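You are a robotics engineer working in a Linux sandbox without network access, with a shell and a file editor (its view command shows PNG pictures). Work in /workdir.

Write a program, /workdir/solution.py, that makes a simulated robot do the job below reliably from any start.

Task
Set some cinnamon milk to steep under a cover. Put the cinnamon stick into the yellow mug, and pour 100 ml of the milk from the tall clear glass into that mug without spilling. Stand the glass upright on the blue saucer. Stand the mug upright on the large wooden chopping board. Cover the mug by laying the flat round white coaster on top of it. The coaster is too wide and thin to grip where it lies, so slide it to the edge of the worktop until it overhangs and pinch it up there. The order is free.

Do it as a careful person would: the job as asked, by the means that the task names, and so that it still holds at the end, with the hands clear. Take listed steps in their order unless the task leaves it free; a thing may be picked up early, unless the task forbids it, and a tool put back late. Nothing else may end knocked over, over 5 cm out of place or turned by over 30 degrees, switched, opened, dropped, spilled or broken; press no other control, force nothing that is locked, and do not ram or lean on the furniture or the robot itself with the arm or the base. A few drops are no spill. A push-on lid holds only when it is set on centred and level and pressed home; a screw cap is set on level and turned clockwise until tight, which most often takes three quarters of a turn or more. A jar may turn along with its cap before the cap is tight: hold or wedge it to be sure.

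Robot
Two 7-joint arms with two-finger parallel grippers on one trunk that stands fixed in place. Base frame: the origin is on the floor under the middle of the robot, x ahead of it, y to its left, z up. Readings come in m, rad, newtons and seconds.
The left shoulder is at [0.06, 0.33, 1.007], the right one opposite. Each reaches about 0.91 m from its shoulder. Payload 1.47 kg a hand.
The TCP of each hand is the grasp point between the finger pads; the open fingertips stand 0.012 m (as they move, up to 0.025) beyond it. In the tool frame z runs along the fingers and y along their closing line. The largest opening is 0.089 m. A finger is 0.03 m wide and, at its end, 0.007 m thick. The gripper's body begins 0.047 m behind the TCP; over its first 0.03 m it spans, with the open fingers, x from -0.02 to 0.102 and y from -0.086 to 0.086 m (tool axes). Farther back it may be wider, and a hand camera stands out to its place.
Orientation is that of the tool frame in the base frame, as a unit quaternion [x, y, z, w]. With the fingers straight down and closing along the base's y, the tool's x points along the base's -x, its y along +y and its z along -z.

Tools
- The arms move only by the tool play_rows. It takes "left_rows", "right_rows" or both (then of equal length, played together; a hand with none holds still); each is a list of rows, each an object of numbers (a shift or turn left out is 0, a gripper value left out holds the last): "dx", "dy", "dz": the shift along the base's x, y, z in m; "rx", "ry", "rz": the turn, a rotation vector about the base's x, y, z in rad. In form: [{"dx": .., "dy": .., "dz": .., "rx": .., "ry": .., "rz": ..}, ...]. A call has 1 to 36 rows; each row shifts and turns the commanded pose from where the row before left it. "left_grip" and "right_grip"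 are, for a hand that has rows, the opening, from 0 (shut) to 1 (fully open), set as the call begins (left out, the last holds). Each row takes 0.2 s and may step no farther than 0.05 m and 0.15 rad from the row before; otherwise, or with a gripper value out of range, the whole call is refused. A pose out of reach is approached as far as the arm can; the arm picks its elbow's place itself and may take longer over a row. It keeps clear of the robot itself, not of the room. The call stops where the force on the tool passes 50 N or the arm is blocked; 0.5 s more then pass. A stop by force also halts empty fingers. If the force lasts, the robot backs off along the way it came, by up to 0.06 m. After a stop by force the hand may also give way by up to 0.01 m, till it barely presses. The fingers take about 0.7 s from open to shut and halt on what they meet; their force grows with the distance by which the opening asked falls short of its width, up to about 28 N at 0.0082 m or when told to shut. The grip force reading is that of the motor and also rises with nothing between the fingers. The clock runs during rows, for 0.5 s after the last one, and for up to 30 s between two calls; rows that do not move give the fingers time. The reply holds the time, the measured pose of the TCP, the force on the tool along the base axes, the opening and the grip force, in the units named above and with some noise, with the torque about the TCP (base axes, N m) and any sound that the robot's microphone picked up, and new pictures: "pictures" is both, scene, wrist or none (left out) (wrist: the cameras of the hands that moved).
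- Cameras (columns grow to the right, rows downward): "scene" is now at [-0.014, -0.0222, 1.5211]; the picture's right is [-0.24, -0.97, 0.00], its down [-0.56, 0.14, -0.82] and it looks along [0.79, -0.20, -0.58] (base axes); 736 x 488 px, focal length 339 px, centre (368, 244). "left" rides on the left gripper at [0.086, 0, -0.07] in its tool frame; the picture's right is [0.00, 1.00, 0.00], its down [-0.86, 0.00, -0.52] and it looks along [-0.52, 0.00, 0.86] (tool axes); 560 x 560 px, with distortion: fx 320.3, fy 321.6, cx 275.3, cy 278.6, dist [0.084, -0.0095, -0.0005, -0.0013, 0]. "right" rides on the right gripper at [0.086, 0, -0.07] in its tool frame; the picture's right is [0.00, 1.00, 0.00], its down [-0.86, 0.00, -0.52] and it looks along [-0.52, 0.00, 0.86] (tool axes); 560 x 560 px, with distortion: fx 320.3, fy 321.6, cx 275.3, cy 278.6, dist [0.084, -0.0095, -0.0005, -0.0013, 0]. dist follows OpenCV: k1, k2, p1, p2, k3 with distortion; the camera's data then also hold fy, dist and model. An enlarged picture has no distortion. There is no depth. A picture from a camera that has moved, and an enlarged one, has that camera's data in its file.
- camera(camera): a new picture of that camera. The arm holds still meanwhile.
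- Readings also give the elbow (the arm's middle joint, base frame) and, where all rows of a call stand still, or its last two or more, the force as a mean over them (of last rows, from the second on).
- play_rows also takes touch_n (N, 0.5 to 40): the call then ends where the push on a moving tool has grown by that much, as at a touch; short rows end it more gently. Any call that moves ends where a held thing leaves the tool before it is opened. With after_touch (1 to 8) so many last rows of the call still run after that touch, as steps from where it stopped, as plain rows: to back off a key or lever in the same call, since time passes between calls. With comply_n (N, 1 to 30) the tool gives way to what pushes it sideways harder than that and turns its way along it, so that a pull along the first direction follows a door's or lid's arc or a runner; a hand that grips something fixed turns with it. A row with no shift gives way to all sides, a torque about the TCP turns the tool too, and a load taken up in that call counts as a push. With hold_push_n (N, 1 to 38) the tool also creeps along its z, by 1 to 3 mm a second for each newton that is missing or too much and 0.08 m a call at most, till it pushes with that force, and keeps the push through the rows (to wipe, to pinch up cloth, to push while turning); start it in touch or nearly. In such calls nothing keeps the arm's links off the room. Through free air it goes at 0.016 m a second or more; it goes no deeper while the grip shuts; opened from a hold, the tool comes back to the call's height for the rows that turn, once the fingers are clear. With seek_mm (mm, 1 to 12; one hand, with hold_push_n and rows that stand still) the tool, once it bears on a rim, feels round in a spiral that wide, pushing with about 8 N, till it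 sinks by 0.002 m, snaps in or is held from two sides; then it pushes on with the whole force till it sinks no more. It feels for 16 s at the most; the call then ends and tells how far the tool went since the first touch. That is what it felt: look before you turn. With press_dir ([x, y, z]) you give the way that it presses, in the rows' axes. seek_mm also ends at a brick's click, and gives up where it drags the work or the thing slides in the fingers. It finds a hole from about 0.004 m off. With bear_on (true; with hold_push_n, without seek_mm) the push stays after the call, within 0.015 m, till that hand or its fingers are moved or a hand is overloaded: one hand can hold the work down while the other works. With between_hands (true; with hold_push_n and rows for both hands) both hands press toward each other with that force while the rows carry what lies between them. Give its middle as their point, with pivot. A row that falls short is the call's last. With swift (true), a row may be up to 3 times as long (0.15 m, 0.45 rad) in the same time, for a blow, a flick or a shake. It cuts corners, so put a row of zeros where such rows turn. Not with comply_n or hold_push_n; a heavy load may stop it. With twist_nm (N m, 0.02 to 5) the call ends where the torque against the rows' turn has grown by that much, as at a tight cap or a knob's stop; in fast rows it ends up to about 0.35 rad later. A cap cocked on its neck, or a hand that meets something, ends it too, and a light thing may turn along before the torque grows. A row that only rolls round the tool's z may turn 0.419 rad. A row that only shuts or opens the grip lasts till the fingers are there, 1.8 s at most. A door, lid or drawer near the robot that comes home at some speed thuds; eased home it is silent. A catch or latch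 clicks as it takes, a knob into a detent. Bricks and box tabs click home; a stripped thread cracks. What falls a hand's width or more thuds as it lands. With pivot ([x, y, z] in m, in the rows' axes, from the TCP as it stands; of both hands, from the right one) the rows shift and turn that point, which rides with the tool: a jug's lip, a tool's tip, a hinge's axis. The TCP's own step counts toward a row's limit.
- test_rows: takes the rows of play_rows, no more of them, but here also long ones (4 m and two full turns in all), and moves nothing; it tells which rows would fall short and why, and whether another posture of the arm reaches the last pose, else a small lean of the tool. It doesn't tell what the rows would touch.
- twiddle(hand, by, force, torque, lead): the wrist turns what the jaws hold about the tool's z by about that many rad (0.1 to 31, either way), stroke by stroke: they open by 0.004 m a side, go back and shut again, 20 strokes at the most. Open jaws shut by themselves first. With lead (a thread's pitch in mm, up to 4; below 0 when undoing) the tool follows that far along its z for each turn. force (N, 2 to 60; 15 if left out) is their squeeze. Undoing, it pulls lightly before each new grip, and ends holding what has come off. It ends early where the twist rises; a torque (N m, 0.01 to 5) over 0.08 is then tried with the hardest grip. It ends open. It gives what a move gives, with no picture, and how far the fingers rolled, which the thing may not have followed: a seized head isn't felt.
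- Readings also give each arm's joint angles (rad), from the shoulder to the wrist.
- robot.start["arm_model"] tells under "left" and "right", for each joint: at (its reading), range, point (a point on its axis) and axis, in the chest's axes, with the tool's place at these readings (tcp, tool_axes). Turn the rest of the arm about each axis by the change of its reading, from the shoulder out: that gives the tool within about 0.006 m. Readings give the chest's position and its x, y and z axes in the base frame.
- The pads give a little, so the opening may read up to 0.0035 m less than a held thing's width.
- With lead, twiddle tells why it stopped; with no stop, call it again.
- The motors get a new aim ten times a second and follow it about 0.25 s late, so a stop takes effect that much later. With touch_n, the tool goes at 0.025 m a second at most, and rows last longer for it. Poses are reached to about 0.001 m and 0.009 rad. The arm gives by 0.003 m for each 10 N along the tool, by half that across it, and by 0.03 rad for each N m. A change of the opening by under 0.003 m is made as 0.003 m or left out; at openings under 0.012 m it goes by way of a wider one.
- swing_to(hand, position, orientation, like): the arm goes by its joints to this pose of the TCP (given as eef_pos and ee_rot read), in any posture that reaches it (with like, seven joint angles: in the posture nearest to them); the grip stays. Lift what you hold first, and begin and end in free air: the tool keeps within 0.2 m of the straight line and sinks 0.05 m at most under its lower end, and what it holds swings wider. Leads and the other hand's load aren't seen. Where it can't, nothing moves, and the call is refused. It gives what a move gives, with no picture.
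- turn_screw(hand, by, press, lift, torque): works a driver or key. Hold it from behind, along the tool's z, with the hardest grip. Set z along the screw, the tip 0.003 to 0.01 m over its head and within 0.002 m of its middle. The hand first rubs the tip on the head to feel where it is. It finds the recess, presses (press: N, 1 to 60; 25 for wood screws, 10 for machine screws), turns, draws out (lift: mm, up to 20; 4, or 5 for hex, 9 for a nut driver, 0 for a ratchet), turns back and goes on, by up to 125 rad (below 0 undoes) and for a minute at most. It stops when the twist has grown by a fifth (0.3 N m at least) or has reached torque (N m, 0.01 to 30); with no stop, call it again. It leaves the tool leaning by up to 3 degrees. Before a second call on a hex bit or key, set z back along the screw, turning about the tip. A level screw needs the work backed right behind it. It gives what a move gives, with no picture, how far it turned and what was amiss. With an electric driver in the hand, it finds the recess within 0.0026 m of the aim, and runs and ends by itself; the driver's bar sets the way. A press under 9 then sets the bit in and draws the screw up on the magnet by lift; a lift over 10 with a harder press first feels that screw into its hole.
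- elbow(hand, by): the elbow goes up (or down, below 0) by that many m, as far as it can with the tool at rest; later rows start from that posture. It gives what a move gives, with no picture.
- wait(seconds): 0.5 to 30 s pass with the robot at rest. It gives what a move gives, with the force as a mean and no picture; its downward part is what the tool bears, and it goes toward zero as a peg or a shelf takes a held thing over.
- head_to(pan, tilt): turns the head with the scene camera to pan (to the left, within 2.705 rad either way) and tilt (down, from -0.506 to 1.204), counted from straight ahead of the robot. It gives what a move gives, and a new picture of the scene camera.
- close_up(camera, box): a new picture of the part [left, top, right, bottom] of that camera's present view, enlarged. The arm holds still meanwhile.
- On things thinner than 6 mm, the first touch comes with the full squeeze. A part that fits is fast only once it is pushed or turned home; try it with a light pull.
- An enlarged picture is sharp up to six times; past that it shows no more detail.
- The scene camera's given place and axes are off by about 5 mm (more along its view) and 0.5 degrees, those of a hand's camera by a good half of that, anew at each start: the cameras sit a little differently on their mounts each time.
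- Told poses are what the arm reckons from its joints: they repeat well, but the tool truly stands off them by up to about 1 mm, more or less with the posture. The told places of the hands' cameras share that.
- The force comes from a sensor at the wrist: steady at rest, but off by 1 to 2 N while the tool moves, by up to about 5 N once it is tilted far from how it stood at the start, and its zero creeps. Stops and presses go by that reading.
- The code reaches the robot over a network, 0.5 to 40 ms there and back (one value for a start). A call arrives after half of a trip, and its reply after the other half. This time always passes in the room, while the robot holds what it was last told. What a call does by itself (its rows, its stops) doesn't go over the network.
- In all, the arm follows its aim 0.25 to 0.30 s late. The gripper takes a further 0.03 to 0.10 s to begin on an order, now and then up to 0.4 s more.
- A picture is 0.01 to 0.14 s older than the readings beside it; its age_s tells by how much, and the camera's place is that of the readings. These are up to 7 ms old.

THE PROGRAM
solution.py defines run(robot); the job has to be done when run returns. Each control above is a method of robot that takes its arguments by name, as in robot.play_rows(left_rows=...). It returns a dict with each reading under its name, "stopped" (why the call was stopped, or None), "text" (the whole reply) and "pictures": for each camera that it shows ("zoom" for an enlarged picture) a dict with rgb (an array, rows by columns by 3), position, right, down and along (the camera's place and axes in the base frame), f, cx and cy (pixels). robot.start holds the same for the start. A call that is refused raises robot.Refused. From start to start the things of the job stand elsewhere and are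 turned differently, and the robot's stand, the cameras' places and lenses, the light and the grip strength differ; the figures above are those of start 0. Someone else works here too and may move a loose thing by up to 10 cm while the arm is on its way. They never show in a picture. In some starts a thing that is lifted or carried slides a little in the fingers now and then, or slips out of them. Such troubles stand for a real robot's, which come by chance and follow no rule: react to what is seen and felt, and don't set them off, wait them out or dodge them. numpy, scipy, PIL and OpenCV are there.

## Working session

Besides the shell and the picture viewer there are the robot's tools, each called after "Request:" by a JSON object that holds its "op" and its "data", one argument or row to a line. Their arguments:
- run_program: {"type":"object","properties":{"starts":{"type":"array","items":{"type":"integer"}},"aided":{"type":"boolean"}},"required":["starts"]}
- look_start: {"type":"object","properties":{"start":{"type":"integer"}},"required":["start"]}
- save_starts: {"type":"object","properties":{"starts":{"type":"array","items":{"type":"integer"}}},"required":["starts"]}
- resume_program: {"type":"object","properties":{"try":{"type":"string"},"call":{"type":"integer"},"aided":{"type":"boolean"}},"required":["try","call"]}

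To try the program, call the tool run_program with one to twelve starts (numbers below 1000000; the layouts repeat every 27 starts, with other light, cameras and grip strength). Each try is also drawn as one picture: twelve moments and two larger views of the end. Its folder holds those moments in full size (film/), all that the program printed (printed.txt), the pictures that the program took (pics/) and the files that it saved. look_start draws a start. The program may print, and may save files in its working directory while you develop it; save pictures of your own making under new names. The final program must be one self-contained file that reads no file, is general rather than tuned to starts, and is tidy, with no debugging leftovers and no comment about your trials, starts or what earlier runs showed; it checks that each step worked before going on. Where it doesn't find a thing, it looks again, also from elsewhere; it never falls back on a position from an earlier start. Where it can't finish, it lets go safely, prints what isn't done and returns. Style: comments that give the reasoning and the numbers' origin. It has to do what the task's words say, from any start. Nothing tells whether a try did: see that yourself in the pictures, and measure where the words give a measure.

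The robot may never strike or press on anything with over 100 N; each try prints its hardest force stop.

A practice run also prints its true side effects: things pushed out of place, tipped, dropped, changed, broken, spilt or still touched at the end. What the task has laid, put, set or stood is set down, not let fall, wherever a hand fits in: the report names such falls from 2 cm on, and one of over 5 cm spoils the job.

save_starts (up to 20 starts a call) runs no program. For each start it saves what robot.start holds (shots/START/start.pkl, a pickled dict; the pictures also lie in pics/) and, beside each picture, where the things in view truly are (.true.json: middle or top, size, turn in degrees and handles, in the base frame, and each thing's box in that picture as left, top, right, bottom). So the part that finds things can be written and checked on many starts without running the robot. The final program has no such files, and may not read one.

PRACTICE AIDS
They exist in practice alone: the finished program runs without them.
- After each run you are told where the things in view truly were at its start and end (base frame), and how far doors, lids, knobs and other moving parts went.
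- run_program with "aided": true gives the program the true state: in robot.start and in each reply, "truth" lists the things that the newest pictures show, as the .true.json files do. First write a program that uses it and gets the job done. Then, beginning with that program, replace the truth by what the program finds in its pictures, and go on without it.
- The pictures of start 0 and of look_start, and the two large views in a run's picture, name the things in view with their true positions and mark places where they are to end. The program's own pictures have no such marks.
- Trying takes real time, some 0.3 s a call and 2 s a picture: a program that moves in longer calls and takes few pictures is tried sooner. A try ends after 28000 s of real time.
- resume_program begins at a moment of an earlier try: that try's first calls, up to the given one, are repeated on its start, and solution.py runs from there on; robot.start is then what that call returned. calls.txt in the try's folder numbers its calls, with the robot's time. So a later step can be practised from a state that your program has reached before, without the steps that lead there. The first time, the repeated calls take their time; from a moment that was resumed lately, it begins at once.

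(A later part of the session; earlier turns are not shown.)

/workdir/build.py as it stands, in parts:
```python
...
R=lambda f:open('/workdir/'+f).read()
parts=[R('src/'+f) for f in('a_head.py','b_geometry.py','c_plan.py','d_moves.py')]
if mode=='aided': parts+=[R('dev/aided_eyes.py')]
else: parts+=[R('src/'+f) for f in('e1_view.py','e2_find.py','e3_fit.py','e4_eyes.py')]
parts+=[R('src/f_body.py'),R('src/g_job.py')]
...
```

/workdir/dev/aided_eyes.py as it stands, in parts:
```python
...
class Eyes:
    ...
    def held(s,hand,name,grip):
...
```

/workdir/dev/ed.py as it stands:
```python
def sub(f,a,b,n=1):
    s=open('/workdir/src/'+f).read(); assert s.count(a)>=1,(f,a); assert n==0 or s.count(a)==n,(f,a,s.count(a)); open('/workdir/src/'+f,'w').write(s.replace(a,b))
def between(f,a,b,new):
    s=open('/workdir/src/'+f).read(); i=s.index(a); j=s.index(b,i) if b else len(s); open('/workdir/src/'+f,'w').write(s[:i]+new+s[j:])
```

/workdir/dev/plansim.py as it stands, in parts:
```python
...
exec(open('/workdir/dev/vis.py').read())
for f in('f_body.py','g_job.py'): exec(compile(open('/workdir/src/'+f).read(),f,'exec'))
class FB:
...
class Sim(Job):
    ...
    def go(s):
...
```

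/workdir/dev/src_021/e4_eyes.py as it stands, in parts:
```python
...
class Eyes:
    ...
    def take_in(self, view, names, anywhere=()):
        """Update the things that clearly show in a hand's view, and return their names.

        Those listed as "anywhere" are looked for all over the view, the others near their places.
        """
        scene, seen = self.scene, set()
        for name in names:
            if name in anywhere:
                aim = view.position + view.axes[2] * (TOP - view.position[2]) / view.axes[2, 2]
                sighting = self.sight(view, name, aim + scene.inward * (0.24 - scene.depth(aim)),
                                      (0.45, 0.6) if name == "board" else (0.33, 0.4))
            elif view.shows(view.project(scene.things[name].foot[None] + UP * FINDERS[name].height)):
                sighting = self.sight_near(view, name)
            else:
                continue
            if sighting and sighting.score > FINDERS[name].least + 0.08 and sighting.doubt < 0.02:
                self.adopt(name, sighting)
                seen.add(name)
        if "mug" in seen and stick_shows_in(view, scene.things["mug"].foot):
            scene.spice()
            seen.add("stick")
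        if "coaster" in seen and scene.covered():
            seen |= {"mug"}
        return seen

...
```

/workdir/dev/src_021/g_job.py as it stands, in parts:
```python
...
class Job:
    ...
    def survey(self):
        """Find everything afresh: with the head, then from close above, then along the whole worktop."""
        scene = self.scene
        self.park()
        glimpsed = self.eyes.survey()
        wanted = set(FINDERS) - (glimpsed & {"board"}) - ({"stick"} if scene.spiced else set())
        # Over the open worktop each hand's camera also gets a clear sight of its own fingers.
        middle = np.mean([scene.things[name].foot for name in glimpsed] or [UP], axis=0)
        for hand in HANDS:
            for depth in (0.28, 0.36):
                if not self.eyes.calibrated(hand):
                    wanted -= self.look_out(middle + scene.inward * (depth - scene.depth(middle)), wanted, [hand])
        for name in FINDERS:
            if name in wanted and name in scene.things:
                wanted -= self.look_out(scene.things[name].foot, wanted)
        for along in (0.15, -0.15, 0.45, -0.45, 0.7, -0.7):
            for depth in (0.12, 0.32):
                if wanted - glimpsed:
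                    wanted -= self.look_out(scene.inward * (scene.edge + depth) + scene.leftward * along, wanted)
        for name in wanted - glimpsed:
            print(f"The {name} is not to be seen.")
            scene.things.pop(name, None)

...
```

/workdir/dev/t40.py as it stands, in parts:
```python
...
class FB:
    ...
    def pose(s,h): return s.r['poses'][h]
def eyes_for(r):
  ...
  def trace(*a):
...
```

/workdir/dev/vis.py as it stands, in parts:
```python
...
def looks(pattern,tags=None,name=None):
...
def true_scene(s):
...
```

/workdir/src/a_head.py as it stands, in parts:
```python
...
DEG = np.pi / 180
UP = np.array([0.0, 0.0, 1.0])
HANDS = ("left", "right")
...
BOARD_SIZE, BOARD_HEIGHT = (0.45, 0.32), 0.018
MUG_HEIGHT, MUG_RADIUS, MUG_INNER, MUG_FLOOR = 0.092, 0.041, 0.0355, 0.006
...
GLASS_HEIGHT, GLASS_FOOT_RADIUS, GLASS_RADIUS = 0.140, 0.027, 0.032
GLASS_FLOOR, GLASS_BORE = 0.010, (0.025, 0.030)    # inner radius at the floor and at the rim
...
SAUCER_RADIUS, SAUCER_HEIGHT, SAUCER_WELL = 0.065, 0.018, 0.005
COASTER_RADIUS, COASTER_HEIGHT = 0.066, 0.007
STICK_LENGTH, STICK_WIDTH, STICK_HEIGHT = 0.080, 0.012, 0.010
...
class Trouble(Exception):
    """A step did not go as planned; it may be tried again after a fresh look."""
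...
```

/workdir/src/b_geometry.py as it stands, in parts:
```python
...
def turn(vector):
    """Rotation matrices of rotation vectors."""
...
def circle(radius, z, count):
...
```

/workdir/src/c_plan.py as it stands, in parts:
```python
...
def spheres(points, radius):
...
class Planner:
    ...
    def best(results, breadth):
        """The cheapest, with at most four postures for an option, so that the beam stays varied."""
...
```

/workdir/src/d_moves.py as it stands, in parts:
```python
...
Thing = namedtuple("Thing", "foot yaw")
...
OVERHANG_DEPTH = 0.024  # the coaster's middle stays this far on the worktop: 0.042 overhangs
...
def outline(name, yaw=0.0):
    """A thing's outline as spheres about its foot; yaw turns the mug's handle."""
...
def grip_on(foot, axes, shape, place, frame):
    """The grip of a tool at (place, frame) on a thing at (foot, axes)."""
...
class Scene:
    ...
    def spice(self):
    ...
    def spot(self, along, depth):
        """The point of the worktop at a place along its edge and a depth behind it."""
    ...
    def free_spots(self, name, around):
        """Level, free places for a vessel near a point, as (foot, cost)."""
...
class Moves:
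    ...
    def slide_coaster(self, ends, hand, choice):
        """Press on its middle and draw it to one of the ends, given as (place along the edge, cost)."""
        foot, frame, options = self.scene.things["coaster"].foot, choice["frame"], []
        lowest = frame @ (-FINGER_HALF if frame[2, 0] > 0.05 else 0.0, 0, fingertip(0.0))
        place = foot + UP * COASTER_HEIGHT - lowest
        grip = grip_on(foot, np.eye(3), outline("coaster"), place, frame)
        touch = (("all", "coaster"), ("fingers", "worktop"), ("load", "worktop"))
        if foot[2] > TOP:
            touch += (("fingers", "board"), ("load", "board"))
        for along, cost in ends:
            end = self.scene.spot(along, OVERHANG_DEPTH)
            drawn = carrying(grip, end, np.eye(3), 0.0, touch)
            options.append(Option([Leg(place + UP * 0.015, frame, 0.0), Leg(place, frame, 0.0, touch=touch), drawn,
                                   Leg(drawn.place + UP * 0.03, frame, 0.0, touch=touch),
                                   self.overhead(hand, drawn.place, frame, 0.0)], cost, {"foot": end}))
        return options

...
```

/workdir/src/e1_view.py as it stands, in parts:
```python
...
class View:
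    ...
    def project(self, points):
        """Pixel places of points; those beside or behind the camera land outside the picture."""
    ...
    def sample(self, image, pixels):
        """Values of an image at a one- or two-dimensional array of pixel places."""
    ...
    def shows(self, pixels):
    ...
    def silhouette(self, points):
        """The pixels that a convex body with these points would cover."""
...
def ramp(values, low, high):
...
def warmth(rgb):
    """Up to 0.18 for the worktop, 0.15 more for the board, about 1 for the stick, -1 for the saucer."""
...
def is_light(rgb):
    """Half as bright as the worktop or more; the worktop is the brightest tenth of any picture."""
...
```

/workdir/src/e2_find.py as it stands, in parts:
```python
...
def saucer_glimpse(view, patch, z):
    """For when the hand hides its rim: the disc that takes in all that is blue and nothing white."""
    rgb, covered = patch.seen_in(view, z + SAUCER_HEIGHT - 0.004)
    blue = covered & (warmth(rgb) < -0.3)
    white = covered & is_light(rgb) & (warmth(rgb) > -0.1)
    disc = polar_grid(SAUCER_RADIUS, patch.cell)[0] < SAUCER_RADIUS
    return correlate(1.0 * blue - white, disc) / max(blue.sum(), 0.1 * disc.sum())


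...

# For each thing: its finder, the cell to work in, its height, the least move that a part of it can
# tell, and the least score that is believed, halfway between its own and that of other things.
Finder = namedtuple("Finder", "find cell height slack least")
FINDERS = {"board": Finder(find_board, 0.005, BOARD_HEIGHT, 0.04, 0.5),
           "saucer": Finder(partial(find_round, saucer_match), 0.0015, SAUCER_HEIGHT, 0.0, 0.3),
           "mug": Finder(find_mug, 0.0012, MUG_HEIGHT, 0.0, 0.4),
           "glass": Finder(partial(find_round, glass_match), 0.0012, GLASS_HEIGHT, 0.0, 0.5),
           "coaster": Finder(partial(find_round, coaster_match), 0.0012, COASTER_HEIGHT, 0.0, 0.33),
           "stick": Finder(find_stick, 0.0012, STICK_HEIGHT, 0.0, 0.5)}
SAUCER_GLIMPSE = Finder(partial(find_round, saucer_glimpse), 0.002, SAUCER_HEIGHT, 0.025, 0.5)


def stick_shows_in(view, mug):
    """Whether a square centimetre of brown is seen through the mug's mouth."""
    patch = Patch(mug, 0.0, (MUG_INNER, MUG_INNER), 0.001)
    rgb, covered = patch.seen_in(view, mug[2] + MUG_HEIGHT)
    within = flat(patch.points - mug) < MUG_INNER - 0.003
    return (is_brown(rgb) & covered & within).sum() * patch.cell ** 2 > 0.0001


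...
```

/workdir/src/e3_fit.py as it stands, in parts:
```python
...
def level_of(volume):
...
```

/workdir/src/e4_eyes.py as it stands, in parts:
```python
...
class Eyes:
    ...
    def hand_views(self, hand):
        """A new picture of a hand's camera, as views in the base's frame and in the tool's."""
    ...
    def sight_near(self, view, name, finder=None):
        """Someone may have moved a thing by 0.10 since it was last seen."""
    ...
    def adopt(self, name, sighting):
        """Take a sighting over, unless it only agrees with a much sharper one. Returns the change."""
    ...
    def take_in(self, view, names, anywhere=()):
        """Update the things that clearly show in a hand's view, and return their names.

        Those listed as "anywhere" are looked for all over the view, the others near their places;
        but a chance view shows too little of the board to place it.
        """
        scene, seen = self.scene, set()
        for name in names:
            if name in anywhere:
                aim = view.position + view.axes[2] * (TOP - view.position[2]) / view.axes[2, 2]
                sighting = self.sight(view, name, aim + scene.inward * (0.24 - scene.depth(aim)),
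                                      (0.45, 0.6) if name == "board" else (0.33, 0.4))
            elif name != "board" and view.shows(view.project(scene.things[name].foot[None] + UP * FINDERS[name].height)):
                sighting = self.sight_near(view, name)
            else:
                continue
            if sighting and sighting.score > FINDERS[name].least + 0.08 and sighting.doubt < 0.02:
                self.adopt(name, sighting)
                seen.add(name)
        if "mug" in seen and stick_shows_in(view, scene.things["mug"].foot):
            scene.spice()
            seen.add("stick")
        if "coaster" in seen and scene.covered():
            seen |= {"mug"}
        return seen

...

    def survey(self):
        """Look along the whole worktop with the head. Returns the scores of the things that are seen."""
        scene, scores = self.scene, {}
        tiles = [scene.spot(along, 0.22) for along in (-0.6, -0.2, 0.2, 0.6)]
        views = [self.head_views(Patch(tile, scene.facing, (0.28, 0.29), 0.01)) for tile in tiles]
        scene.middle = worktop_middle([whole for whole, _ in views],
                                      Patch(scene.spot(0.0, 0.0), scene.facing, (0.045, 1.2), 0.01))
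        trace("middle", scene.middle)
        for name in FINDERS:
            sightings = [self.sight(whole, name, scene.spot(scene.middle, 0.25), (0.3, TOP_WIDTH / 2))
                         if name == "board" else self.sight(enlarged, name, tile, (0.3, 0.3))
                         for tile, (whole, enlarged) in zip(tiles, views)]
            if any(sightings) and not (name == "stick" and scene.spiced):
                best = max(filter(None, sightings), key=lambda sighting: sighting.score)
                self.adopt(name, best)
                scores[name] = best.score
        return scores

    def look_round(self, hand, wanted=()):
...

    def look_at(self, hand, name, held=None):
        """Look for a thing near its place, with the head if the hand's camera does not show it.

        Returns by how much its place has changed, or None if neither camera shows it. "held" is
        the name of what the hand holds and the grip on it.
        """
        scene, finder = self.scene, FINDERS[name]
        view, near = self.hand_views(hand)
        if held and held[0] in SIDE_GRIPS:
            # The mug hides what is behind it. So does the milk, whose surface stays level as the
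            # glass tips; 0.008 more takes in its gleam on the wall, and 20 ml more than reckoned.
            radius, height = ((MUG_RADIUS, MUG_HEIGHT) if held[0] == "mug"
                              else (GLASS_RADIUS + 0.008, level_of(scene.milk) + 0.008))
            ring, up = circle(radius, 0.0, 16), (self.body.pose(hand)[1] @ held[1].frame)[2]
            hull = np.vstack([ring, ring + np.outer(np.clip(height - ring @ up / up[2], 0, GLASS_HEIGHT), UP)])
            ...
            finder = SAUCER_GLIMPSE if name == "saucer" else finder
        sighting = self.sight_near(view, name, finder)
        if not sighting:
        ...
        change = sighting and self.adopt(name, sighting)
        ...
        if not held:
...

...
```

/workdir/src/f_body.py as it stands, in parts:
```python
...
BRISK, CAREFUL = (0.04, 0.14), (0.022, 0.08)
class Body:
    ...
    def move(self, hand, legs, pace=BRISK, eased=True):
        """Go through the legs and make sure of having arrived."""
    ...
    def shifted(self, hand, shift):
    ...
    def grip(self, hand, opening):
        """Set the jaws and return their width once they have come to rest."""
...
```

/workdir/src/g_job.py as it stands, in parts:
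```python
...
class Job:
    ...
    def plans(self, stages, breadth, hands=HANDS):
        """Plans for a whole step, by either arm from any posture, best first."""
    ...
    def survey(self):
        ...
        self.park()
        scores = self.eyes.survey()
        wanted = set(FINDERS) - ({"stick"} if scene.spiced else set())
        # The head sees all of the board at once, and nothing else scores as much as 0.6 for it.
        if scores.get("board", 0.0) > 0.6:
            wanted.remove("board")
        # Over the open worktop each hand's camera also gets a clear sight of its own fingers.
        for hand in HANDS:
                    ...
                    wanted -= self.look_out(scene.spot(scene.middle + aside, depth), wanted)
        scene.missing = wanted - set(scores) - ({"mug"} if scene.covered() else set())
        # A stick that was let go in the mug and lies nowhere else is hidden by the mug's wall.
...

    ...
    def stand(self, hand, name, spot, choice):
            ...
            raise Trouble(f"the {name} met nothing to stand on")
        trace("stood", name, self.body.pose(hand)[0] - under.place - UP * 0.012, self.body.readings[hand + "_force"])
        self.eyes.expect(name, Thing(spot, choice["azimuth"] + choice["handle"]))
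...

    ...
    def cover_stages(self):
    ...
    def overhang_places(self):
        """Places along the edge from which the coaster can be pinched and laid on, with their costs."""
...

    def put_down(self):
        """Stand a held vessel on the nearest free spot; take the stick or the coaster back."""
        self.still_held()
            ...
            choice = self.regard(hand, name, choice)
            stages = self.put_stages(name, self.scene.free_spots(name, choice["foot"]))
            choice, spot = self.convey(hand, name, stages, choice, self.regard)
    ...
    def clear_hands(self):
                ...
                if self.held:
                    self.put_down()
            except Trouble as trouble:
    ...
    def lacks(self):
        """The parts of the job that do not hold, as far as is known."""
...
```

View /workdir/v/a.png

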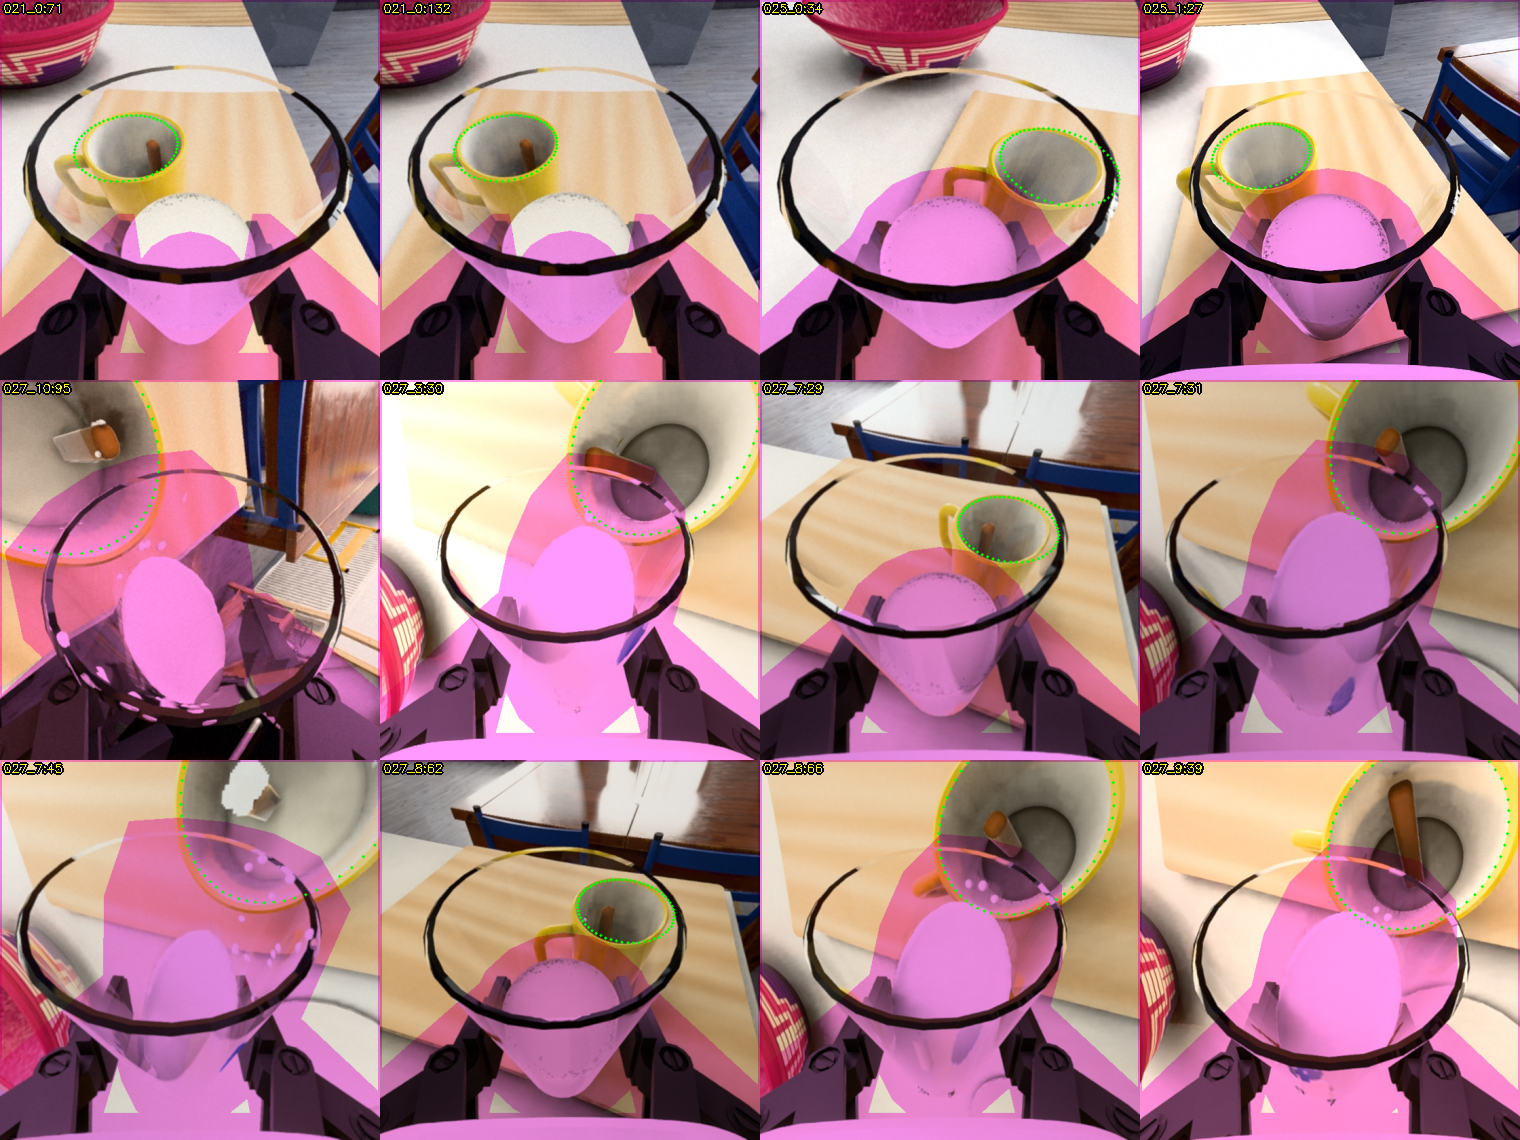

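```bash
cd /workdir/dev; export OMP_NUM_THREADS=1; cat > /tmp/e4.py <<'E'
from ed import *
f='e4_eyes.py'
between(f,'''    def look_at(self''','''        sighting = self.sight_near(view, name, finder)''','''    def hide_held(self, view, near, hand, name, grip):
        """Leave out what is behind the held mug or the milk, and trust less what is behind glass."""
        def behind(radius, heights):
            ring = circle(radius, 0.0, 16)
            hull = np.vstack([ring, ring + np.outer(np.broadcast_to(heights, 16), UP)])
            return near.silhouette(hull @ grip.frame.T + grip.foot)

        if name == "mug":
            view.clear *= 1 - behind(MUG_RADIUS, MUG_HEIGHT)
        elif name == "glass":
            # The milk stays level as the glass tips; 0.008 allows for 20 ml more than is reckoned.
            up = (self.body.pose(hand)[1] @ grip.frame)[2]
            levels = level_of(self.scene.milk) + 0.008 - circle(GLASS_BORE[0], 0.0, 16) @ up / up[2]
            view.clear *= 1 - behind(GLASS_BORE[1], np.clip(levels, 0.0, GLASS_HEIGHT))
            view.clear *= 1 - 0.3 * behind(GLASS_RADIUS + 0.001, GLASS_HEIGHT)

    def look_at(self, hand, name, held=None):
        """Look for a thing near its place, with the head if the hand's camera does not show it.

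        Returns by how much its place has changed, or None if neither camera shows it. "held" is
        the name of what the hand holds and the grip on it.
        """
        scene, finder = self.scene, SAUCER_GLIMPSE if held and name == "saucer" else FINDERS[name]
        view, near = self.hand_views(hand)
        if held:
            self.hide_held(view, near, hand, *held)
''')
f='e2_find.py'
sub(f,'''    white = covered & is_light(rgb) & (warmth(rgb) > -0.1)
''','''    # White that is seen through the glass may be the milk's gleam on its wall.
    plain = view.sample(view.clear, view.project(patch.points + UP * (z + SAUCER_HEIGHT - 0.004))) > 0.9
    white = plain & is_light(rgb) & (warmth(rgb) > -0.1)
''')
E
PYTHONPATH=. python /tmp/e4.py; python t40.py '02[57]_start*' 021_start4 | sort -k2,5 -s | grep "glass ->"
```

```text
025_0:34 glass -> mug  score 0.31 raw err 13 prior err 3 change None
025_1:27 glass -> mug  score 0.42 raw err 4 prior err 1 change 3
025_2:24 glass -> mug  score 0.83 raw err 1 prior err 1 change 1
025_4:24 glass -> mug  score 0.52 raw err 2 prior err 1 change 3
025_4:37 glass -> mug  score 0.46 raw err 4 prior err 2 change 2
027_10:54 glass -> mug  score 0.65 raw err 3 prior err 5 change 2
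027_10:75 glass -> mug  score 0.68 raw err 2 prior err 3 change 2
027_10:93 glass -> mug  score 0.65 raw err 5 prior err 2 change 0
027_2:40 glass -> mug  score 0.62 raw err 1 prior err 1 change 2
027_3:28 glass -> mug  score 0.55 raw err 5 prior err 2 change 7
027_7:29 glass -> mug  score 0.44 raw err 9 prior err 2 change 10
027_7:43 glass -> mug  score 0.47 raw err 7 prior err 1 change 8
027_8:40 glass -> mug  score 0.67 raw err 0 prior err 2 change 2
027_8:62 glass -> mug  score 0.34 raw err 4 prior err 4 change None
027_9:37 glass -> mug  score 0.66 raw err 2 prior err 5 change 7
021_4:23 glass -> mug  score 0.64 raw err 2 prior err 0 change 2
027_10:56 glass -> mug knee score 0.43 raw err 2 prior err 3 change 3
027_10:77 glass -> mug knee score 0.47 raw err 2 prior err 2 change 2
027_10:95 glass -> mug knee score 0.32 raw err 2 prior err 2 change None
027_2:42 glass -> mug knee score 0.86 raw err 2 prior err 1 change 2
027_3:30 glass -> mug knee score 0.76 raw err 1 prior err 5 change 5
027_7:31 glass -> mug knee score 0.60 raw err 1 prior err 9 change 9
027_7:45 glass -> mug knee score 0.33 raw err 2 prior err 7 change None
027_8:66 glass -> mug knee score 0.74 raw err 0 prior err 4 change 4
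027_9:39 glass -> mug knee score 0.85 raw err 0 prior err 2 change 2
025_0:40 glass -> saucer  score 0.71 raw err 4 prior err 4 change 0
025_1:31 glass -> saucer  score 0.90 raw err 3 prior err 3 change 0
025_2:28 glass -> saucer  score 0.40 raw err 16 prior err 17 change None
025_4:28 glass -> saucer  score 0.84 raw err 2 prior err 2 change 0
025_4:41 glass -> saucer  score 0.87 raw err 1 prior err 1 change 0
025_4:43 glass -> saucer  score 0.98 raw err 2 prior err 25 change 0
025_4:45 glass -> saucer  score 0.95 raw err 4 prior err 4 change 0
027_10:80 glass -> saucer  score 1.00 raw err 2 prior err 2 change 0
027_10:82 glass -> saucer  score 0.96 raw err None prior err None change 48
027_10:84 glass -> saucer  score 0.99 raw err 1 prior err 5 change 0
027_10:98 glass -> saucer  score 0.50 raw err 1 prior err 1 change None
027_2:45 glass -> saucer  score 0.72 raw err 17 prior err 17 change 0
027_2:47 glass -> saucer  score 0.96 raw err 1 prior err 14 change 0
027_2:56 glass -> saucer  score 0.98 raw err 1 prior err 1 change 0
027_3:33 glass -> saucer  score 1.00 raw err 4 prior err 4 change 0
027_3:35 glass -> saucer  score 0.97 raw err 3 prior err 33 change 33
027_3:37 glass -> saucer  score 1.00 raw err 3 prior err 4 change 0
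027_6:75 glass -> saucer  score 1.00 raw err 3 prior err 3 change 0
027_7:34 glass -> saucer  score 1.00 raw err 3 prior err 4 change 0
027_7:48 glass -> saucer  score 0.98 raw err 2 prior err 2 change 0
027_8:69 glass -> saucer  score 1.00 raw err 1 prior err 1 change 0
027_9:42 glass -> saucer  score 0.85 raw err 2 prior err 2 change 0
021_4:35 glass -> saucer  score 0.99 raw err 2 prior err 2 change 0
```

```bash
cd /workdir; grep -h -A1 "zoom.*moved\|zoom.*find" runs/02[157]_start*/trace.txt | cut -c1-120 | grep -v "^--" | paste - - | head -30
```

```text
PIC 18 zoom mug_to_board/deliver/moved/look_at t=59.0	  sight board 0.8146 0.0317 [ 0.7396 -0.5893  0.    ] 0.91
PIC 92 zoom pour_milk/moved/look_at t=391.2	  sight mug 0.891 0.0325 [ 0.6976 -0.5469  0.    ] 0.928
PIC 153 zoom pour_milk/moved/look_at t=575.3	  sight mug 0.8997 0.0324 [ 0.6974 -0.547   0.    ] 0.928
PIC 191 zoom pour_milk/deliver/moved/look_at t=777.6	  sight saucer 0.6541 0.0206 [0.5628 0.1506 0.    ] 0.91
PIC 26 zoom advance/mug_to_board/deliver/moved/look_at t=81.7	  sight board 0.8148 0.0318 [ 0.7397 -0.5894  0.    ] 0.91
PIC 36 zoom advance/pour_milk/moved/look_at t=147.0	  sight mug 0.7736 0.0322 [ 0.6918 -0.5462  0.    ] 0.928
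PIC 19 zoom advance/mug_to_board/deliver/moved/look_at t=77.7	  sight board 0.7113 0.025 [ 0.7276 -0.0835  0.    ] 0.91
PIC 30 zoom advance/pour_milk/deliver/moved/look_at t=179.6	  sight saucer 0.7548 0.0246 [0.6317 0.3675 0.    ] 0.91
PIC 100 zoom advance/pour_milk/deliver/moved/look_at t=556.9	  sight saucer 0.5096 0.0193 [0.3269 0.4615 0.    ] 0.91
PIC 20 zoom advance/mug_to_board/deliver/moved/look_at t=81.5	  sight board 0.5812 0.0321 [0.9283 0.0934 0.    ] 0.91
PIC 38 zoom advance/mug_to_board/deliver/moved/look_at t=192.3	  sight board 0.4601 0.0363 [-0.4386 -1.0958  0.    ] 0.91
PIC 64 zoom advance/pour_milk/moved/look_at t=307.2	  sight mug 0.8996 0.024 [ 0.6447 -0.0477  0.    ] 0.928
PIC 29 zoom advance/mug_to_board/deliver/moved/look_at t=151.5	  sight board 0.2248 0.0248 [ 0.7212 -0.0653  0.    ] 0.91
```

```bash
cd /workdir/dev; export OMP_NUM_THREADS=1; cat > /tmp/e5.py <<'E'
from ed import *
f='e2_find.py'
sub(f,'''SAUCER_GLIMPSE = Finder(partial(find_round, saucer_glimpse), 0.002, SAUCER_HEIGHT, 0.025, 0.5)
''','''
# The held glass bends the mug's outline by up to 0.013, and hides all but a sliver of the saucer.
THROUGH_GLASS = {"mug": FINDERS["mug"]._replace(slack=0.016),
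                 "saucer": Finder(partial(find_round, saucer_glimpse), 0.002, SAUCER_HEIGHT, 0.02, 0.5)}
''')
f='e4_eyes.py'
sub(f,'''        scene, finder = self.scene, SAUCER_GLIMPSE if held and name == "saucer" else FINDERS[name]
''','''        scene, finder = self.scene, (THROUGH_GLASS if held and held[0] == "glass" else FINDERS)[name]
''')
sub(f,'''            if sighting and sighting.score > FINDERS[name].least + 0.08 and sighting.doubt < 0.02:
                self.adopt(name, sighting)
''','''            excess = sighting.score - FINDERS[name].least if sighting else 0.0
            if excess > 0.08 and sighting.doubt < 0.02:
                # A thing that is partly hidden scores less, and its place may be off by 0.017.
                self.adopt(name, sighting._replace(doubt=sighting.doubt + 0.012 * ramp(excess, 0.4, 0.15)))
''')
f='g_job.py'
sub(f,'''        trace("stood", name,''','''        # The ground is met within 0.003 of the reckoned height; the saucer's rim is 0.013 over its well.
        if self.body.pose(hand)[0][2] > over.place[2] - 0.005:
            self.body.move(hand, [self.body.shifted(hand, UP * 0.01)], CAREFUL)
            raise Trouble(f"the {name} met something on its way down")
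        trace("stood", name,''')
sub(f,'''    def put_down(self):
        """Stand a held vessel on the nearest free spot; take the stick or the coaster back."""''','''    def put_down(self, passed_over):
        """Stand a held vessel on one of the nearest free spots; take the stick or the coaster back."""''')
sub(f,'self.scene.free_spots(name, choice["foot"]))','self.scene.free_spots(name, choice["foot"])[passed_over:])')
sub(f,'                    self.put_down()','                    self.put_down(attempt)')
E
PYTHONPATH=. python /tmp/e5.py; cat > /tmp/q.py <<'E'
exec(open('plansim.py').read().split("if __name__")[0])
s=Sim(9,0); sc=s.scene; sc.things['mug']=Thing(np.array([0.637,0.030,0.928]),-2*DEG); sc.things['board']=Thing(np.array([0.716,-0.05,0.91]),0.0); sc.spice(); sc.milk=60
sc.things['glass']=Thing(sc.things['saucer'].foot+UP*0.005,0); print(sc.things, sc.edge)
print(s.lacks(),s.overhang_places())
for aside in (0.0,-0.09,0.09):
    c=sc.things['coaster']; sc.things['coaster']=Thing(sc.spot(c.foot@sc.leftward+aside,OVERHANG_DEPTH),0)
    print(aside,[[len(s.plans(s.cover_stages()[:k],12,[h])) for k in (1,2,3,4)] for h in HANDS]); sc.things['coaster']=c
print(s.go())
E
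python /tmp/q.py;  grep -v "^  sight\|^PIC\|^shift" ../runs/027_start9/trace.txt | tail -12 | cut -c1-400
```

```text
{'mug': Thing(foot=array([0.637, 0.03 , 0.928]), yaw=-0.03490658503988659), 'glass': Thing(foot=array([0.672, 0.613, 0.915]), yaw=0), 'saucer': Thing(foot=array([0.672, 0.613, 0.91 ]), yaw=np.float64(-2.652900463031381)), 'board': Thing(foot=array([ 0.716, -0.05 ,  0.91 ]), yaw=0.0), 'coaster': Thing(foot=array([0.559 , 0.194 , 0.9095]), yaw=np.float64(2.5830872929516078))} 0.475
{'coaster'} [(np.float64(0.19400000000000003), np.float64(1.255659139134734)), (np.float64(0.23400000000000004), np.float64(1.3024316110961935)), (np.float64(0.15400000000000003), np.float64(1.974740983129122)), (np.float64(0.28400000000000003), np.float64(1.8497123777041038)), (np.float64(0.10400000000000004), np.float64(2.1006959732482984)), (np.float64(0.34400000000000003), np.float64(2.1438022291339256)), (np.float64(0.04400000000000004), np.float64(2.3909565778998467))]
0.0 [[12, 9, 12, 12], [12, 11, 12, 12]]
-0.09 [[12, 11, 12, 12], [12, 12, 12, 12]]
0.09 [[12, 4, 12, 12], [12, 11, 12, 12]]
OK   slide l1.6 | cover r1.1
  seat glass 0.9582 [-0.0008  0.0003 -0.    ] 0.0
convey glass False 257.1 [0.1, 0.1, -3.1] 25.1
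  seat glass 0.7857 [0.0038 0.     0.    ] 1.5369
stood glass [ 0.0004 -0.      0.0012] [0.4, 0.0, -1.8]
gauge 61.2553 0.8166
STEP slide_coaster 269.0
NOWAY
begin left 0.0629 [-1.5962 -0.8575  0.8446  2.2571  1.2557  0.775  -0.8376] 1
begin left 0.0765 [-1.0665 -0.5303  0.8172  2.0492  1.3435  1.3487 -1.5252] 1
STEP slide_coaster 295.3
NOWAY
END 303.1 cpu 37.5087 {'board': [0.7162, -0.0502, 0.91], 'saucer': [0.6728, 0.6146, 0.91], 'mug': [0.6372, 0.0296, 0.928], 'glass': [0.6709, 0.6125, 0.915], 'coaster': [0.5607, 0.191, 0.91]}
```

```bash
cd /workdir/dev; export OMP_NUM_THREADS=1; cat > /tmp/q.py <<'E'
exec(open('plansim.py').read().split("if __name__")[0])
r=list(looks('027_start9'))[-1]; print(r['edge'],r['prior'])
s=Sim(9,0); sc=s.scene; sc.edge=r['edge'][1]; sc.things={n:Thing(*t) for n,t in r['prior'].items()}; sc.spice(); sc.milk=60
print(s.lacks(),s.overhang_places())
for aside in (0.0,-0.09,0.09):
    c=sc.things['coaster']; sc.things['coaster']=Thing(sc.spot(c.foot@sc.leftward+aside,OVERHANG_DEPTH),0)
    print(aside,[[len(s.plans(s.cover_stages()[:k],12,[h])) for k in (1,2,3,4)] for h in HANDS]); sc.things['coaster']=c
st=[s.moves.reach_coaster,partial(s.moves.slide_coaster,s.overhang_places())]
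print([[len(s.plans(st[:k],30,[h])) for k in (1,2)] for h in HANDS])
print(s.go())
E
python /tmp/q.py; diff <(sed -n '/def overhang_places/,/def cover_mug/p' ../runs/027_start9/solution.py) <(sed -n '/def overhang_places/,/def cover_mug/p' ../src/g_job.py)
```

```text
(np.float64(0.0), 0.4713258738082324) {'board': (array([ 0.7162, -0.0502,  0.91  ]), np.float64(-0.33161255787892263)), 'saucer': (array([0.6728, 0.6146, 0.91  ]), 0.0), 'mug': (array([0.6372, 0.0296, 0.928 ]), -0.03490658503988659), 'glass': (array([0.6709, 0.6125, 0.915 ]), 0.0), 'coaster': (array([0.5591, 0.1896, 0.91  ]), 0.0)}
{'coaster'} [(np.float64(0.18959868826900722), np.float64(1.859004660283675)), (np.float64(0.22959868826900723), np.float64(1.3586918758885949)), (np.float64(0.1495986882690072), np.float64(1.9647009577857464)), (np.float64(0.27959868826900725), np.float64(1.8454058405427767)), (np.float64(0.09959868826900722), np.float64(2.0909540709490075)), (np.float64(0.3395986882690072), np.float64(2.120777206180702)), (np.float64(0.039598688269007226), np.float64(2.3830413210751407))]
0.0 [[12, 10, 12, 12], [12, 12, 12, 12]]
-0.09 [[12, 12, 12, 12], [12, 12, 12, 12]]
0.09 [[12, 5, 12, 12], [12, 11, 12, 12]]
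[[30, 0], [24, 0]]
FAIL slide NONE
6c6
<             scene.things["coaster"] = Thing(scene.overhang(along), 0.0)
---
>             scene.things["coaster"] = Thing(scene.spot(along, OVERHANG_DEPTH), 0.0)
```

```bash
cd /workdir/dev; export OMP_NUM_THREADS=1; cat > t44.py <<'E'
exec(open('t40.py').read().split("if __name__")[0])
F=FINDERS['board']._replace(slack=0.0,least=0.3)
for pat in sys.argv[1:]:
    for r in looks(pat):
        if r['cam'] not in HANDS or r.get('name') or 'gauge' in r['stack'] or 'prior' not in r: continue
        e=eyes_for(r); sc=e.scene; T=true_scene(int(r['run'].split('start')[1]))[1]['board']
        view,_=e.hand_views(r['cam'])
        if not view.shows(view.project(T.foot[None])): continue
        sc.things['board']=Thing(T.foot+np.array([0.015,0.01,0]),T.yaw+2*DEG)
        g=e.sight_near(view,'board',F)
        if not g: continue
        c=g.thing.foot+np.array([(a,b,0) for a in(-.225,.225) for b in(-.16,.16)])@turn(UP*g.thing.yaw).T+UP*.018
        d=(g.thing.foot-T.foot)@turn(UP*T.yaw)
        print('corners',view.shows(view.project(c)).sum(),'score %.2f doubt %.3f'%(g.score,g.doubt),'err %4.0f %4.0f yaw %3.0f'%(1000*d[0],1000*d[1],((g.thing.yaw-T.yaw)/DEG+90)%180-90),r['id'],r['stack'][-4] )
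E
python t44.py '025_start*' '027_start*' | sort | awk '$2>=2'
```

```text
corners 2 score 0.42 doubt 0.013 err -165   24 yaw   2 027_2:57 stand
corners 2 score 0.60 doubt 0.005 err   -2   17 yaw   2 027_10:13 pick_vessel
corners 2 score 0.61 doubt 0.008 err    5   40 yaw   2 027_7:13 reach
corners 2 score 0.64 doubt 0.008 err    5   -5 yaw   1 027_3:12 reach
corners 2 score 0.69 doubt 0.004 err    7    2 yaw   2 027_10:117 survey
corners 2 score 0.70 doubt 0.006 err    5   -5 yaw   2 027_3:11 pick_vessel
corners 2 score 0.72 doubt 0.014 err    0   35 yaw   1 025_4:32 reach
corners 2 score 0.72 doubt 0.015 err   -2   -3 yaw   0 027_10:9 survey
corners 2 score 0.73 doubt 0.006 err    5   -5 yaw   2 027_7:12 pick_vessel
corners 2 score 0.74 doubt 0.004 err   -2   -4 yaw   2 027_10:70 reach
corners 2 score 0.74 doubt 0.005 err   -3    2 yaw   2 027_10:68 survey
corners 2 score 0.75 doubt 0.005 err    0    5 yaw   1 027_9:30 stand
corners 2 score 0.76 doubt 0.004 err   -0    5 yaw   1 027_9:22 pick_vessel
corners 2 score 0.76 doubt 0.012 err   -0   25 yaw   1 027_7:37 pick_vessel
corners 2 score 0.77 doubt 0.008 err    0   15 yaw   1 025_4:18 pick_vessel
corners 2 score 0.79 doubt 0.005 err   -1    8 yaw   1 027_6:29 pick_vessel
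corners 2 score 0.81 doubt 0.004 err   10    0 yaw   1 027_3:21 advance
corners 2 score 0.81 doubt 0.005 err    5   -0 yaw   2 027_9:23 reach
corners 2 score 0.81 doubt 0.010 err   -3   31 yaw   2 027_10:121 survey
corners 2 score 0.83 doubt 0.005 err    1    4 yaw   1 025_2:35 slide_coaster
corners 2 score 0.83 doubt 0.005 err    1    4 yaw   1 027_2:61 slide_coaster
corners 2 score 0.84 doubt 0.004 err   -2   17 yaw   1 027_6:89 survey
corners 2 score 0.85 doubt 0.004 err   -2   -3 yaw   2 027_10:69 pick_vessel
corners 2 score 0.85 doubt 0.005 err   -2   13 yaw   2 027_6:58 survey
corners 2 score 0.86 doubt 0.004 err    5    0 yaw   2 027_8:29 stand
corners 2 score 0.86 doubt 0.004 err   -1   -2 yaw   2 027_6:91 survey
corners 2 score 0.86 doubt 0.005 err   15   -0 yaw   1 027_2:33 advance
corners 2 score 0.86 doubt 0.008 err    0    5 yaw   1 025_4:66 slide_coaster
corners 2 score 0.86 doubt 0.008 err    0    5 yaw   1 027_7:53 slide_coaster
corners 2 score 0.86 doubt 0.011 err   15    9 yaw   1 027_2:62 cover_mug
corners 2 score 0.87 doubt 0.004 err   -1   -2 yaw   1 027_6:60 survey
corners 2 score 0.87 doubt 0.004 err   10    5 yaw   2 027_9:17 stand
corners 2 score 0.87 doubt 0.004 err   10   -0 yaw   1 025_2:17 stand
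corners 2 score 0.87 doubt 0.004 err   10   -0 yaw   1 027_2:17 stand
corners 2 score 0.87 doubt 0.006 err    0    5 yaw   1 027_8:22 survey
corners 2 score 0.87 doubt 0.016 err   -0   -5 yaw  -1 027_2:51 reach
corners 2 score 0.88 doubt 0.004 err   10    5 yaw   1 025_4:17 stand
corners 2 score 0.88 doubt 0.010 err    0    0 yaw   2 025_0:17 survey
corners 2 score 0.88 doubt 0.011 err   -0   -4 yaw  -1 027_2:50 pick_vessel
corners 2 score 0.89 doubt 0.005 err    5  -20 yaw   2 025_4:63 advance
corners 2 score 0.90 doubt 0.004 err    5  -10 yaw  -1 027_3:17 stand
corners 2 score 0.90 doubt 0.005 err    3  -14 yaw  -1 027_5:21 stand
corners 2 score 0.90 doubt 0.005 err   23  -13 yaw   2 027_5:25 advance
corners 2 score 0.91 doubt 0.004 err    3    1 yaw   1 027_5:37 survey
corners 2 score 0.91 doubt 0.005 err    5  -10 yaw   1 027_7:18 stand
corners 2 score 0.91 doubt 0.005 err   10   -5 yaw   2 027_7:22 advance
corners 2 score 0.92 doubt 0.004 err   10   -5 yaw   2 027_8:33 advance
corners 2 score 0.92 doubt 0.005 err   12   -8 yaw   1 027_10:42 reach
corners 2 score 0.92 doubt 0.005 err   12   -8 yaw   1 027_10:47 stand
corners 2 score 0.92 doubt 0.014 err    0    5 yaw   2 025_2:31 stand
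corners 2 score 0.97 doubt 0.005 err    8   -4 yaw   2 027_10:41 pick_vessel
corners 3 score 0.39 doubt 0.018 err -110   44 yaw   2 027_7:35 stand
corners 3 score 0.62 doubt 0.039 err   10   20 yaw   2 025_0:51 reach
corners 3 score 0.71 doubt 0.005 err    0   -1 yaw   1 027_2:74 survey
corners 3 score 0.77 doubt 0.010 err    5    5 yaw   1 025_4:31 pick_vessel
corners 3 score 0.78 doubt 0.010 err    3  -13 yaw   2 027_5:14 reach
corners 3 score 0.78 doubt 0.025 err   10    5 yaw   2 027_8:70 stand
corners 3 score 0.80 doubt 0.005 err    7    7 yaw   1 027_5:10 survey
corners 3 score 0.80 doubt 0.008 err   -2   -3 yaw   2 027_10:105 slide_coaster
corners 3 score 0.80 doubt 0.016 err    5    5 yaw  -1 025_0:50 cover_mug
corners 3 score 0.83 doubt 0.005 err   -1    8 yaw   1 027_6:9 survey
corners 3 score 0.84 doubt 0.005 err   -2   18 yaw   1 027_6:87 survey
corners 3 score 0.84 doubt 0.007 err    5    0 yaw   1 027_8:57 reach
corners 3 score 0.84 doubt 0.008 err   -0    5 yaw   1 027_3:42 slide_coaster
corners 3 score 0.86 doubt 0.005 err   -2   12 yaw   1 027_6:56 survey
corners 3 score 0.86 doubt 0.008 err    3    1 yaw   2 027_5:28 slide_coaster
corners 3 score 0.87 doubt 0.008 err   -0   10 yaw   0 027_8:74 slide_coaster
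corners 3 score 0.90 doubt 0.005 err    0    0 yaw   1 025_2:45 survey
corners 3 score 0.90 doubt 0.008 err   -0    1 yaw   1 025_1:40 slide_coaster
corners 3 score 0.91 doubt 0.006 err    0    0 yaw   2 027_8:56 pick_vessel
corners 3 score 0.95 doubt 0.004 err   -6   -2 yaw   1 027_6:59 survey
corners 3 score 0.95 doubt 0.004 err   -7    3 yaw   2 027_6:90 survey
corners 3 score 0.95 doubt 0.005 err    0    0 yaw   1 027_8:30 stick_to_mug
corners 3 score 0.96 doubt 0.006 err    0    5 yaw   2 027_2:30 stick_to_mug
corners 4 score 0.59 doubt 0.020 err    5   10 yaw   1 027_7:49 stand
corners 4 score 0.67 doubt 0.004 err    9    4 yaw   1 027_8:87 survey
corners 4 score 0.67 doubt 0.005 err    0    0 yaw   1 027_3:55 survey
corners 4 score 0.69 doubt 0.005 err    0    5 yaw   2 025_4:89 survey
corners 4 score 0.69 doubt 0.015 err    5    5 yaw   1 025_4:29 stand
corners 4 score 0.70 doubt 0.004 err    1    1 yaw   1 025_1:53 survey
corners 4 score 0.70 doubt 0.016 err    5    5 yaw   1 025_4:46 stand
corners 4 score 0.71 doubt 0.005 err    1    0 yaw   1 027_7:66 survey
corners 4 score 0.71 doubt 0.019 err    0   -5 yaw   2 027_3:38 stand
corners 4 score 0.74 doubt 0.004 err    0    4 yaw   1 025_0:62 survey
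corners 4 score 0.81 doubt 0.007 err    4   -4 yaw   1 027_8:44 stand
corners 4 score 0.82 doubt 0.007 err    3   -3 yaw   1 027_5:9 survey
corners 4 score 0.82 doubt 0.007 err    3   -9 yaw   1 027_5:13 pick_vessel
corners 4 score 0.84 doubt 0.007 err   -2   13 yaw   2 027_6:88 survey
corners 4 score 0.84 doubt 0.016 err   -0   -5 yaw   1 027_2:48 stand
corners 4 score 0.86 doubt 0.007 err   -1    8 yaw   2 027_6:57 survey
corners 4 score 0.88 doubt 0.004 err    5    5 yaw   1 027_8:55 survey
corners 4 score 0.89 doubt 0.005 err    5    0 yaw   2 027_9:54 survey
corners 4 score 0.92 doubt 0.005 err    0    5 yaw   2 025_4:76 survey
corners 4 score 0.93 doubt 0.005 err    5    0 yaw   1 025_4:59 survey
corners 4 score 0.94 doubt 0.005 err    0   -0 yaw   1 027_2:29 survey
corners 4 score 0.94 doubt 0.005 err    3    1 yaw   1 027_5:38 survey
```

```bash
cd /workdir/dev; export OMP_NUM_THREADS=1; cat > /tmp/e6.py <<'E'
from ed import *
f='e2_find.py'
between(f,'# For each thing: its finder','''

def stick_shows_in''','''# For each thing: its finder, the cell to work in, its height, and the least score that is believed,
# halfway between its own and that of other things. A change of less than "slack" is not believed.
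Finder = namedtuple("Finder", "find cell height least slack", defaults=(0.0,))
FINDERS = {"board": Finder(find_board, 0.005, BOARD_HEIGHT, 0.5),
           "saucer": Finder(partial(find_round, saucer_match), 0.0015, SAUCER_HEIGHT, 0.35),
           "mug": Finder(find_mug, 0.0012, MUG_HEIGHT, 0.4),
           "glass": Finder(partial(find_round, glass_match), 0.0012, GLASS_HEIGHT, 0.5),
           "coaster": Finder(partial(find_round, coaster_match), 0.0012, COASTER_HEIGHT, 0.33),
           "stick": Finder(find_stick, 0.0012, STICK_HEIGHT, 0.5)}

# Finders for looking past a held thing. The mug hides the board's corners; the glass bends the
# mug's outline by up to 0.013, and hides all but a sliver of the saucer.
PAST_HELD = {("mug", "board"): FINDERS["board"]._replace(slack=0.04),
             ("glass", "mug"): FINDERS["mug"]._replace(slack=0.016),
             ("glass", "saucer"): Finder(partial(find_round, saucer_glimpse), 0.002, SAUCER_HEIGHT, 0.5, 0.02)}
''')
f='e4_eyes.py'
sub(f,'(THROUGH_GLASS if held and held[0] == "glass" else FINDERS)[name]','PAST_HELD.get((held and held[0], name), FINDERS[name])')
sub(f,'''        Those listed as "anywhere" are looked for all over the view, the others near their places;
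        but a chance view shows too little of the board to place it.
''','''        Those listed as "anywhere" are looked for all over the view, the others near their places.
''')
sub(f,'elif name != "board" and view.shows','elif view.shows')
sub(f,'''            excess = sighting.score - FINDERS[name].least if sighting else 0.0
            if excess > 0.08 and sighting.doubt < 0.02:
                # A thing that is partly hidden scores less, and its place may be off by 0.017.
                self.adopt(name, sighting._replace(doubt=sighting.doubt + 0.012 * ramp(excess, 0.4, 0.15)))
                seen.add(name)
''','''            excess = sighting.score - FINDERS[name].least if sighting else 0.0
            if excess < 0.08 or sighting.doubt > 0.02 or name == "board" and corners_in(view, sighting.thing) < 3:
                continue
            # A thing that is partly hidden scores less, and its place may be off by 0.017.
            self.adopt(name, sighting._replace(doubt=sighting.doubt + 0.012 * ramp(excess, 0.4, 0.15)))
            seen.add(name)
''')
sub('e2_find.py','''def stick_shows_in(''','''def corners_in(view, board):
    """How many of the board's corners are in view; it takes three to place it."""
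    corners = np.array([(x, y, 0) for x in (-0.5, 0.5) for y in (-0.5, 0.5)]) * (*BOARD_SIZE, 0)
    return view.shows(view.project(board.foot + corners @ turn(UP * board.yaw).T)).sum()


def stick_shows_in(''')
between(f,'''    def survey(self):''','''        tiles = ''','''    def survey(self):
        """Look along the whole worktop with the head. Returns the names of the things that are seen."""
        scene, seen = self.scene, set()
''')
sub(f,'''                best = max(filter(None, sightings), key=lambda sighting: sighting.score)
                self.adopt(name, best)
                scores[name] = best.score
        return scores
''','''                self.adopt(name, max(filter(None, sightings), key=lambda sighting: sighting.score))
                seen.add(name)
        return seen
''')
f='g_job.py'
sub(f,'''        scores = self.eyes.survey()
        wanted = set(FINDERS) - ({"stick"} if scene.spiced else set())
        # The head sees all of the board at once, and nothing else scores as much as 0.6 for it.
        if scores.get("board", 0.0) > 0.6:
            wanted.remove("board")
''','''        glimpsed = self.eyes.survey()
        wanted = set(FINDERS) - ({"stick"} if scene.spiced else set())
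''')
sub(f,'wanted - set(scores) -','wanted - glimpsed -')
f='d_moves.py'
sub(f,'''        grip = grip_on(foot, np.eye(3), outline("coaster"), place, frame)
''','''        # It may brush past the board, whose place is only known to 0.015, so it is drawn smaller.
        grip = grip_on(foot, np.eye(3), spheres(circle(COASTER_RADIUS - 0.015, 0, 14), 0), place, frame)
''')
E
PYTHONPATH=. python /tmp/e6.py; cd ..; python build.py dev
```

```text
2326 lines
```

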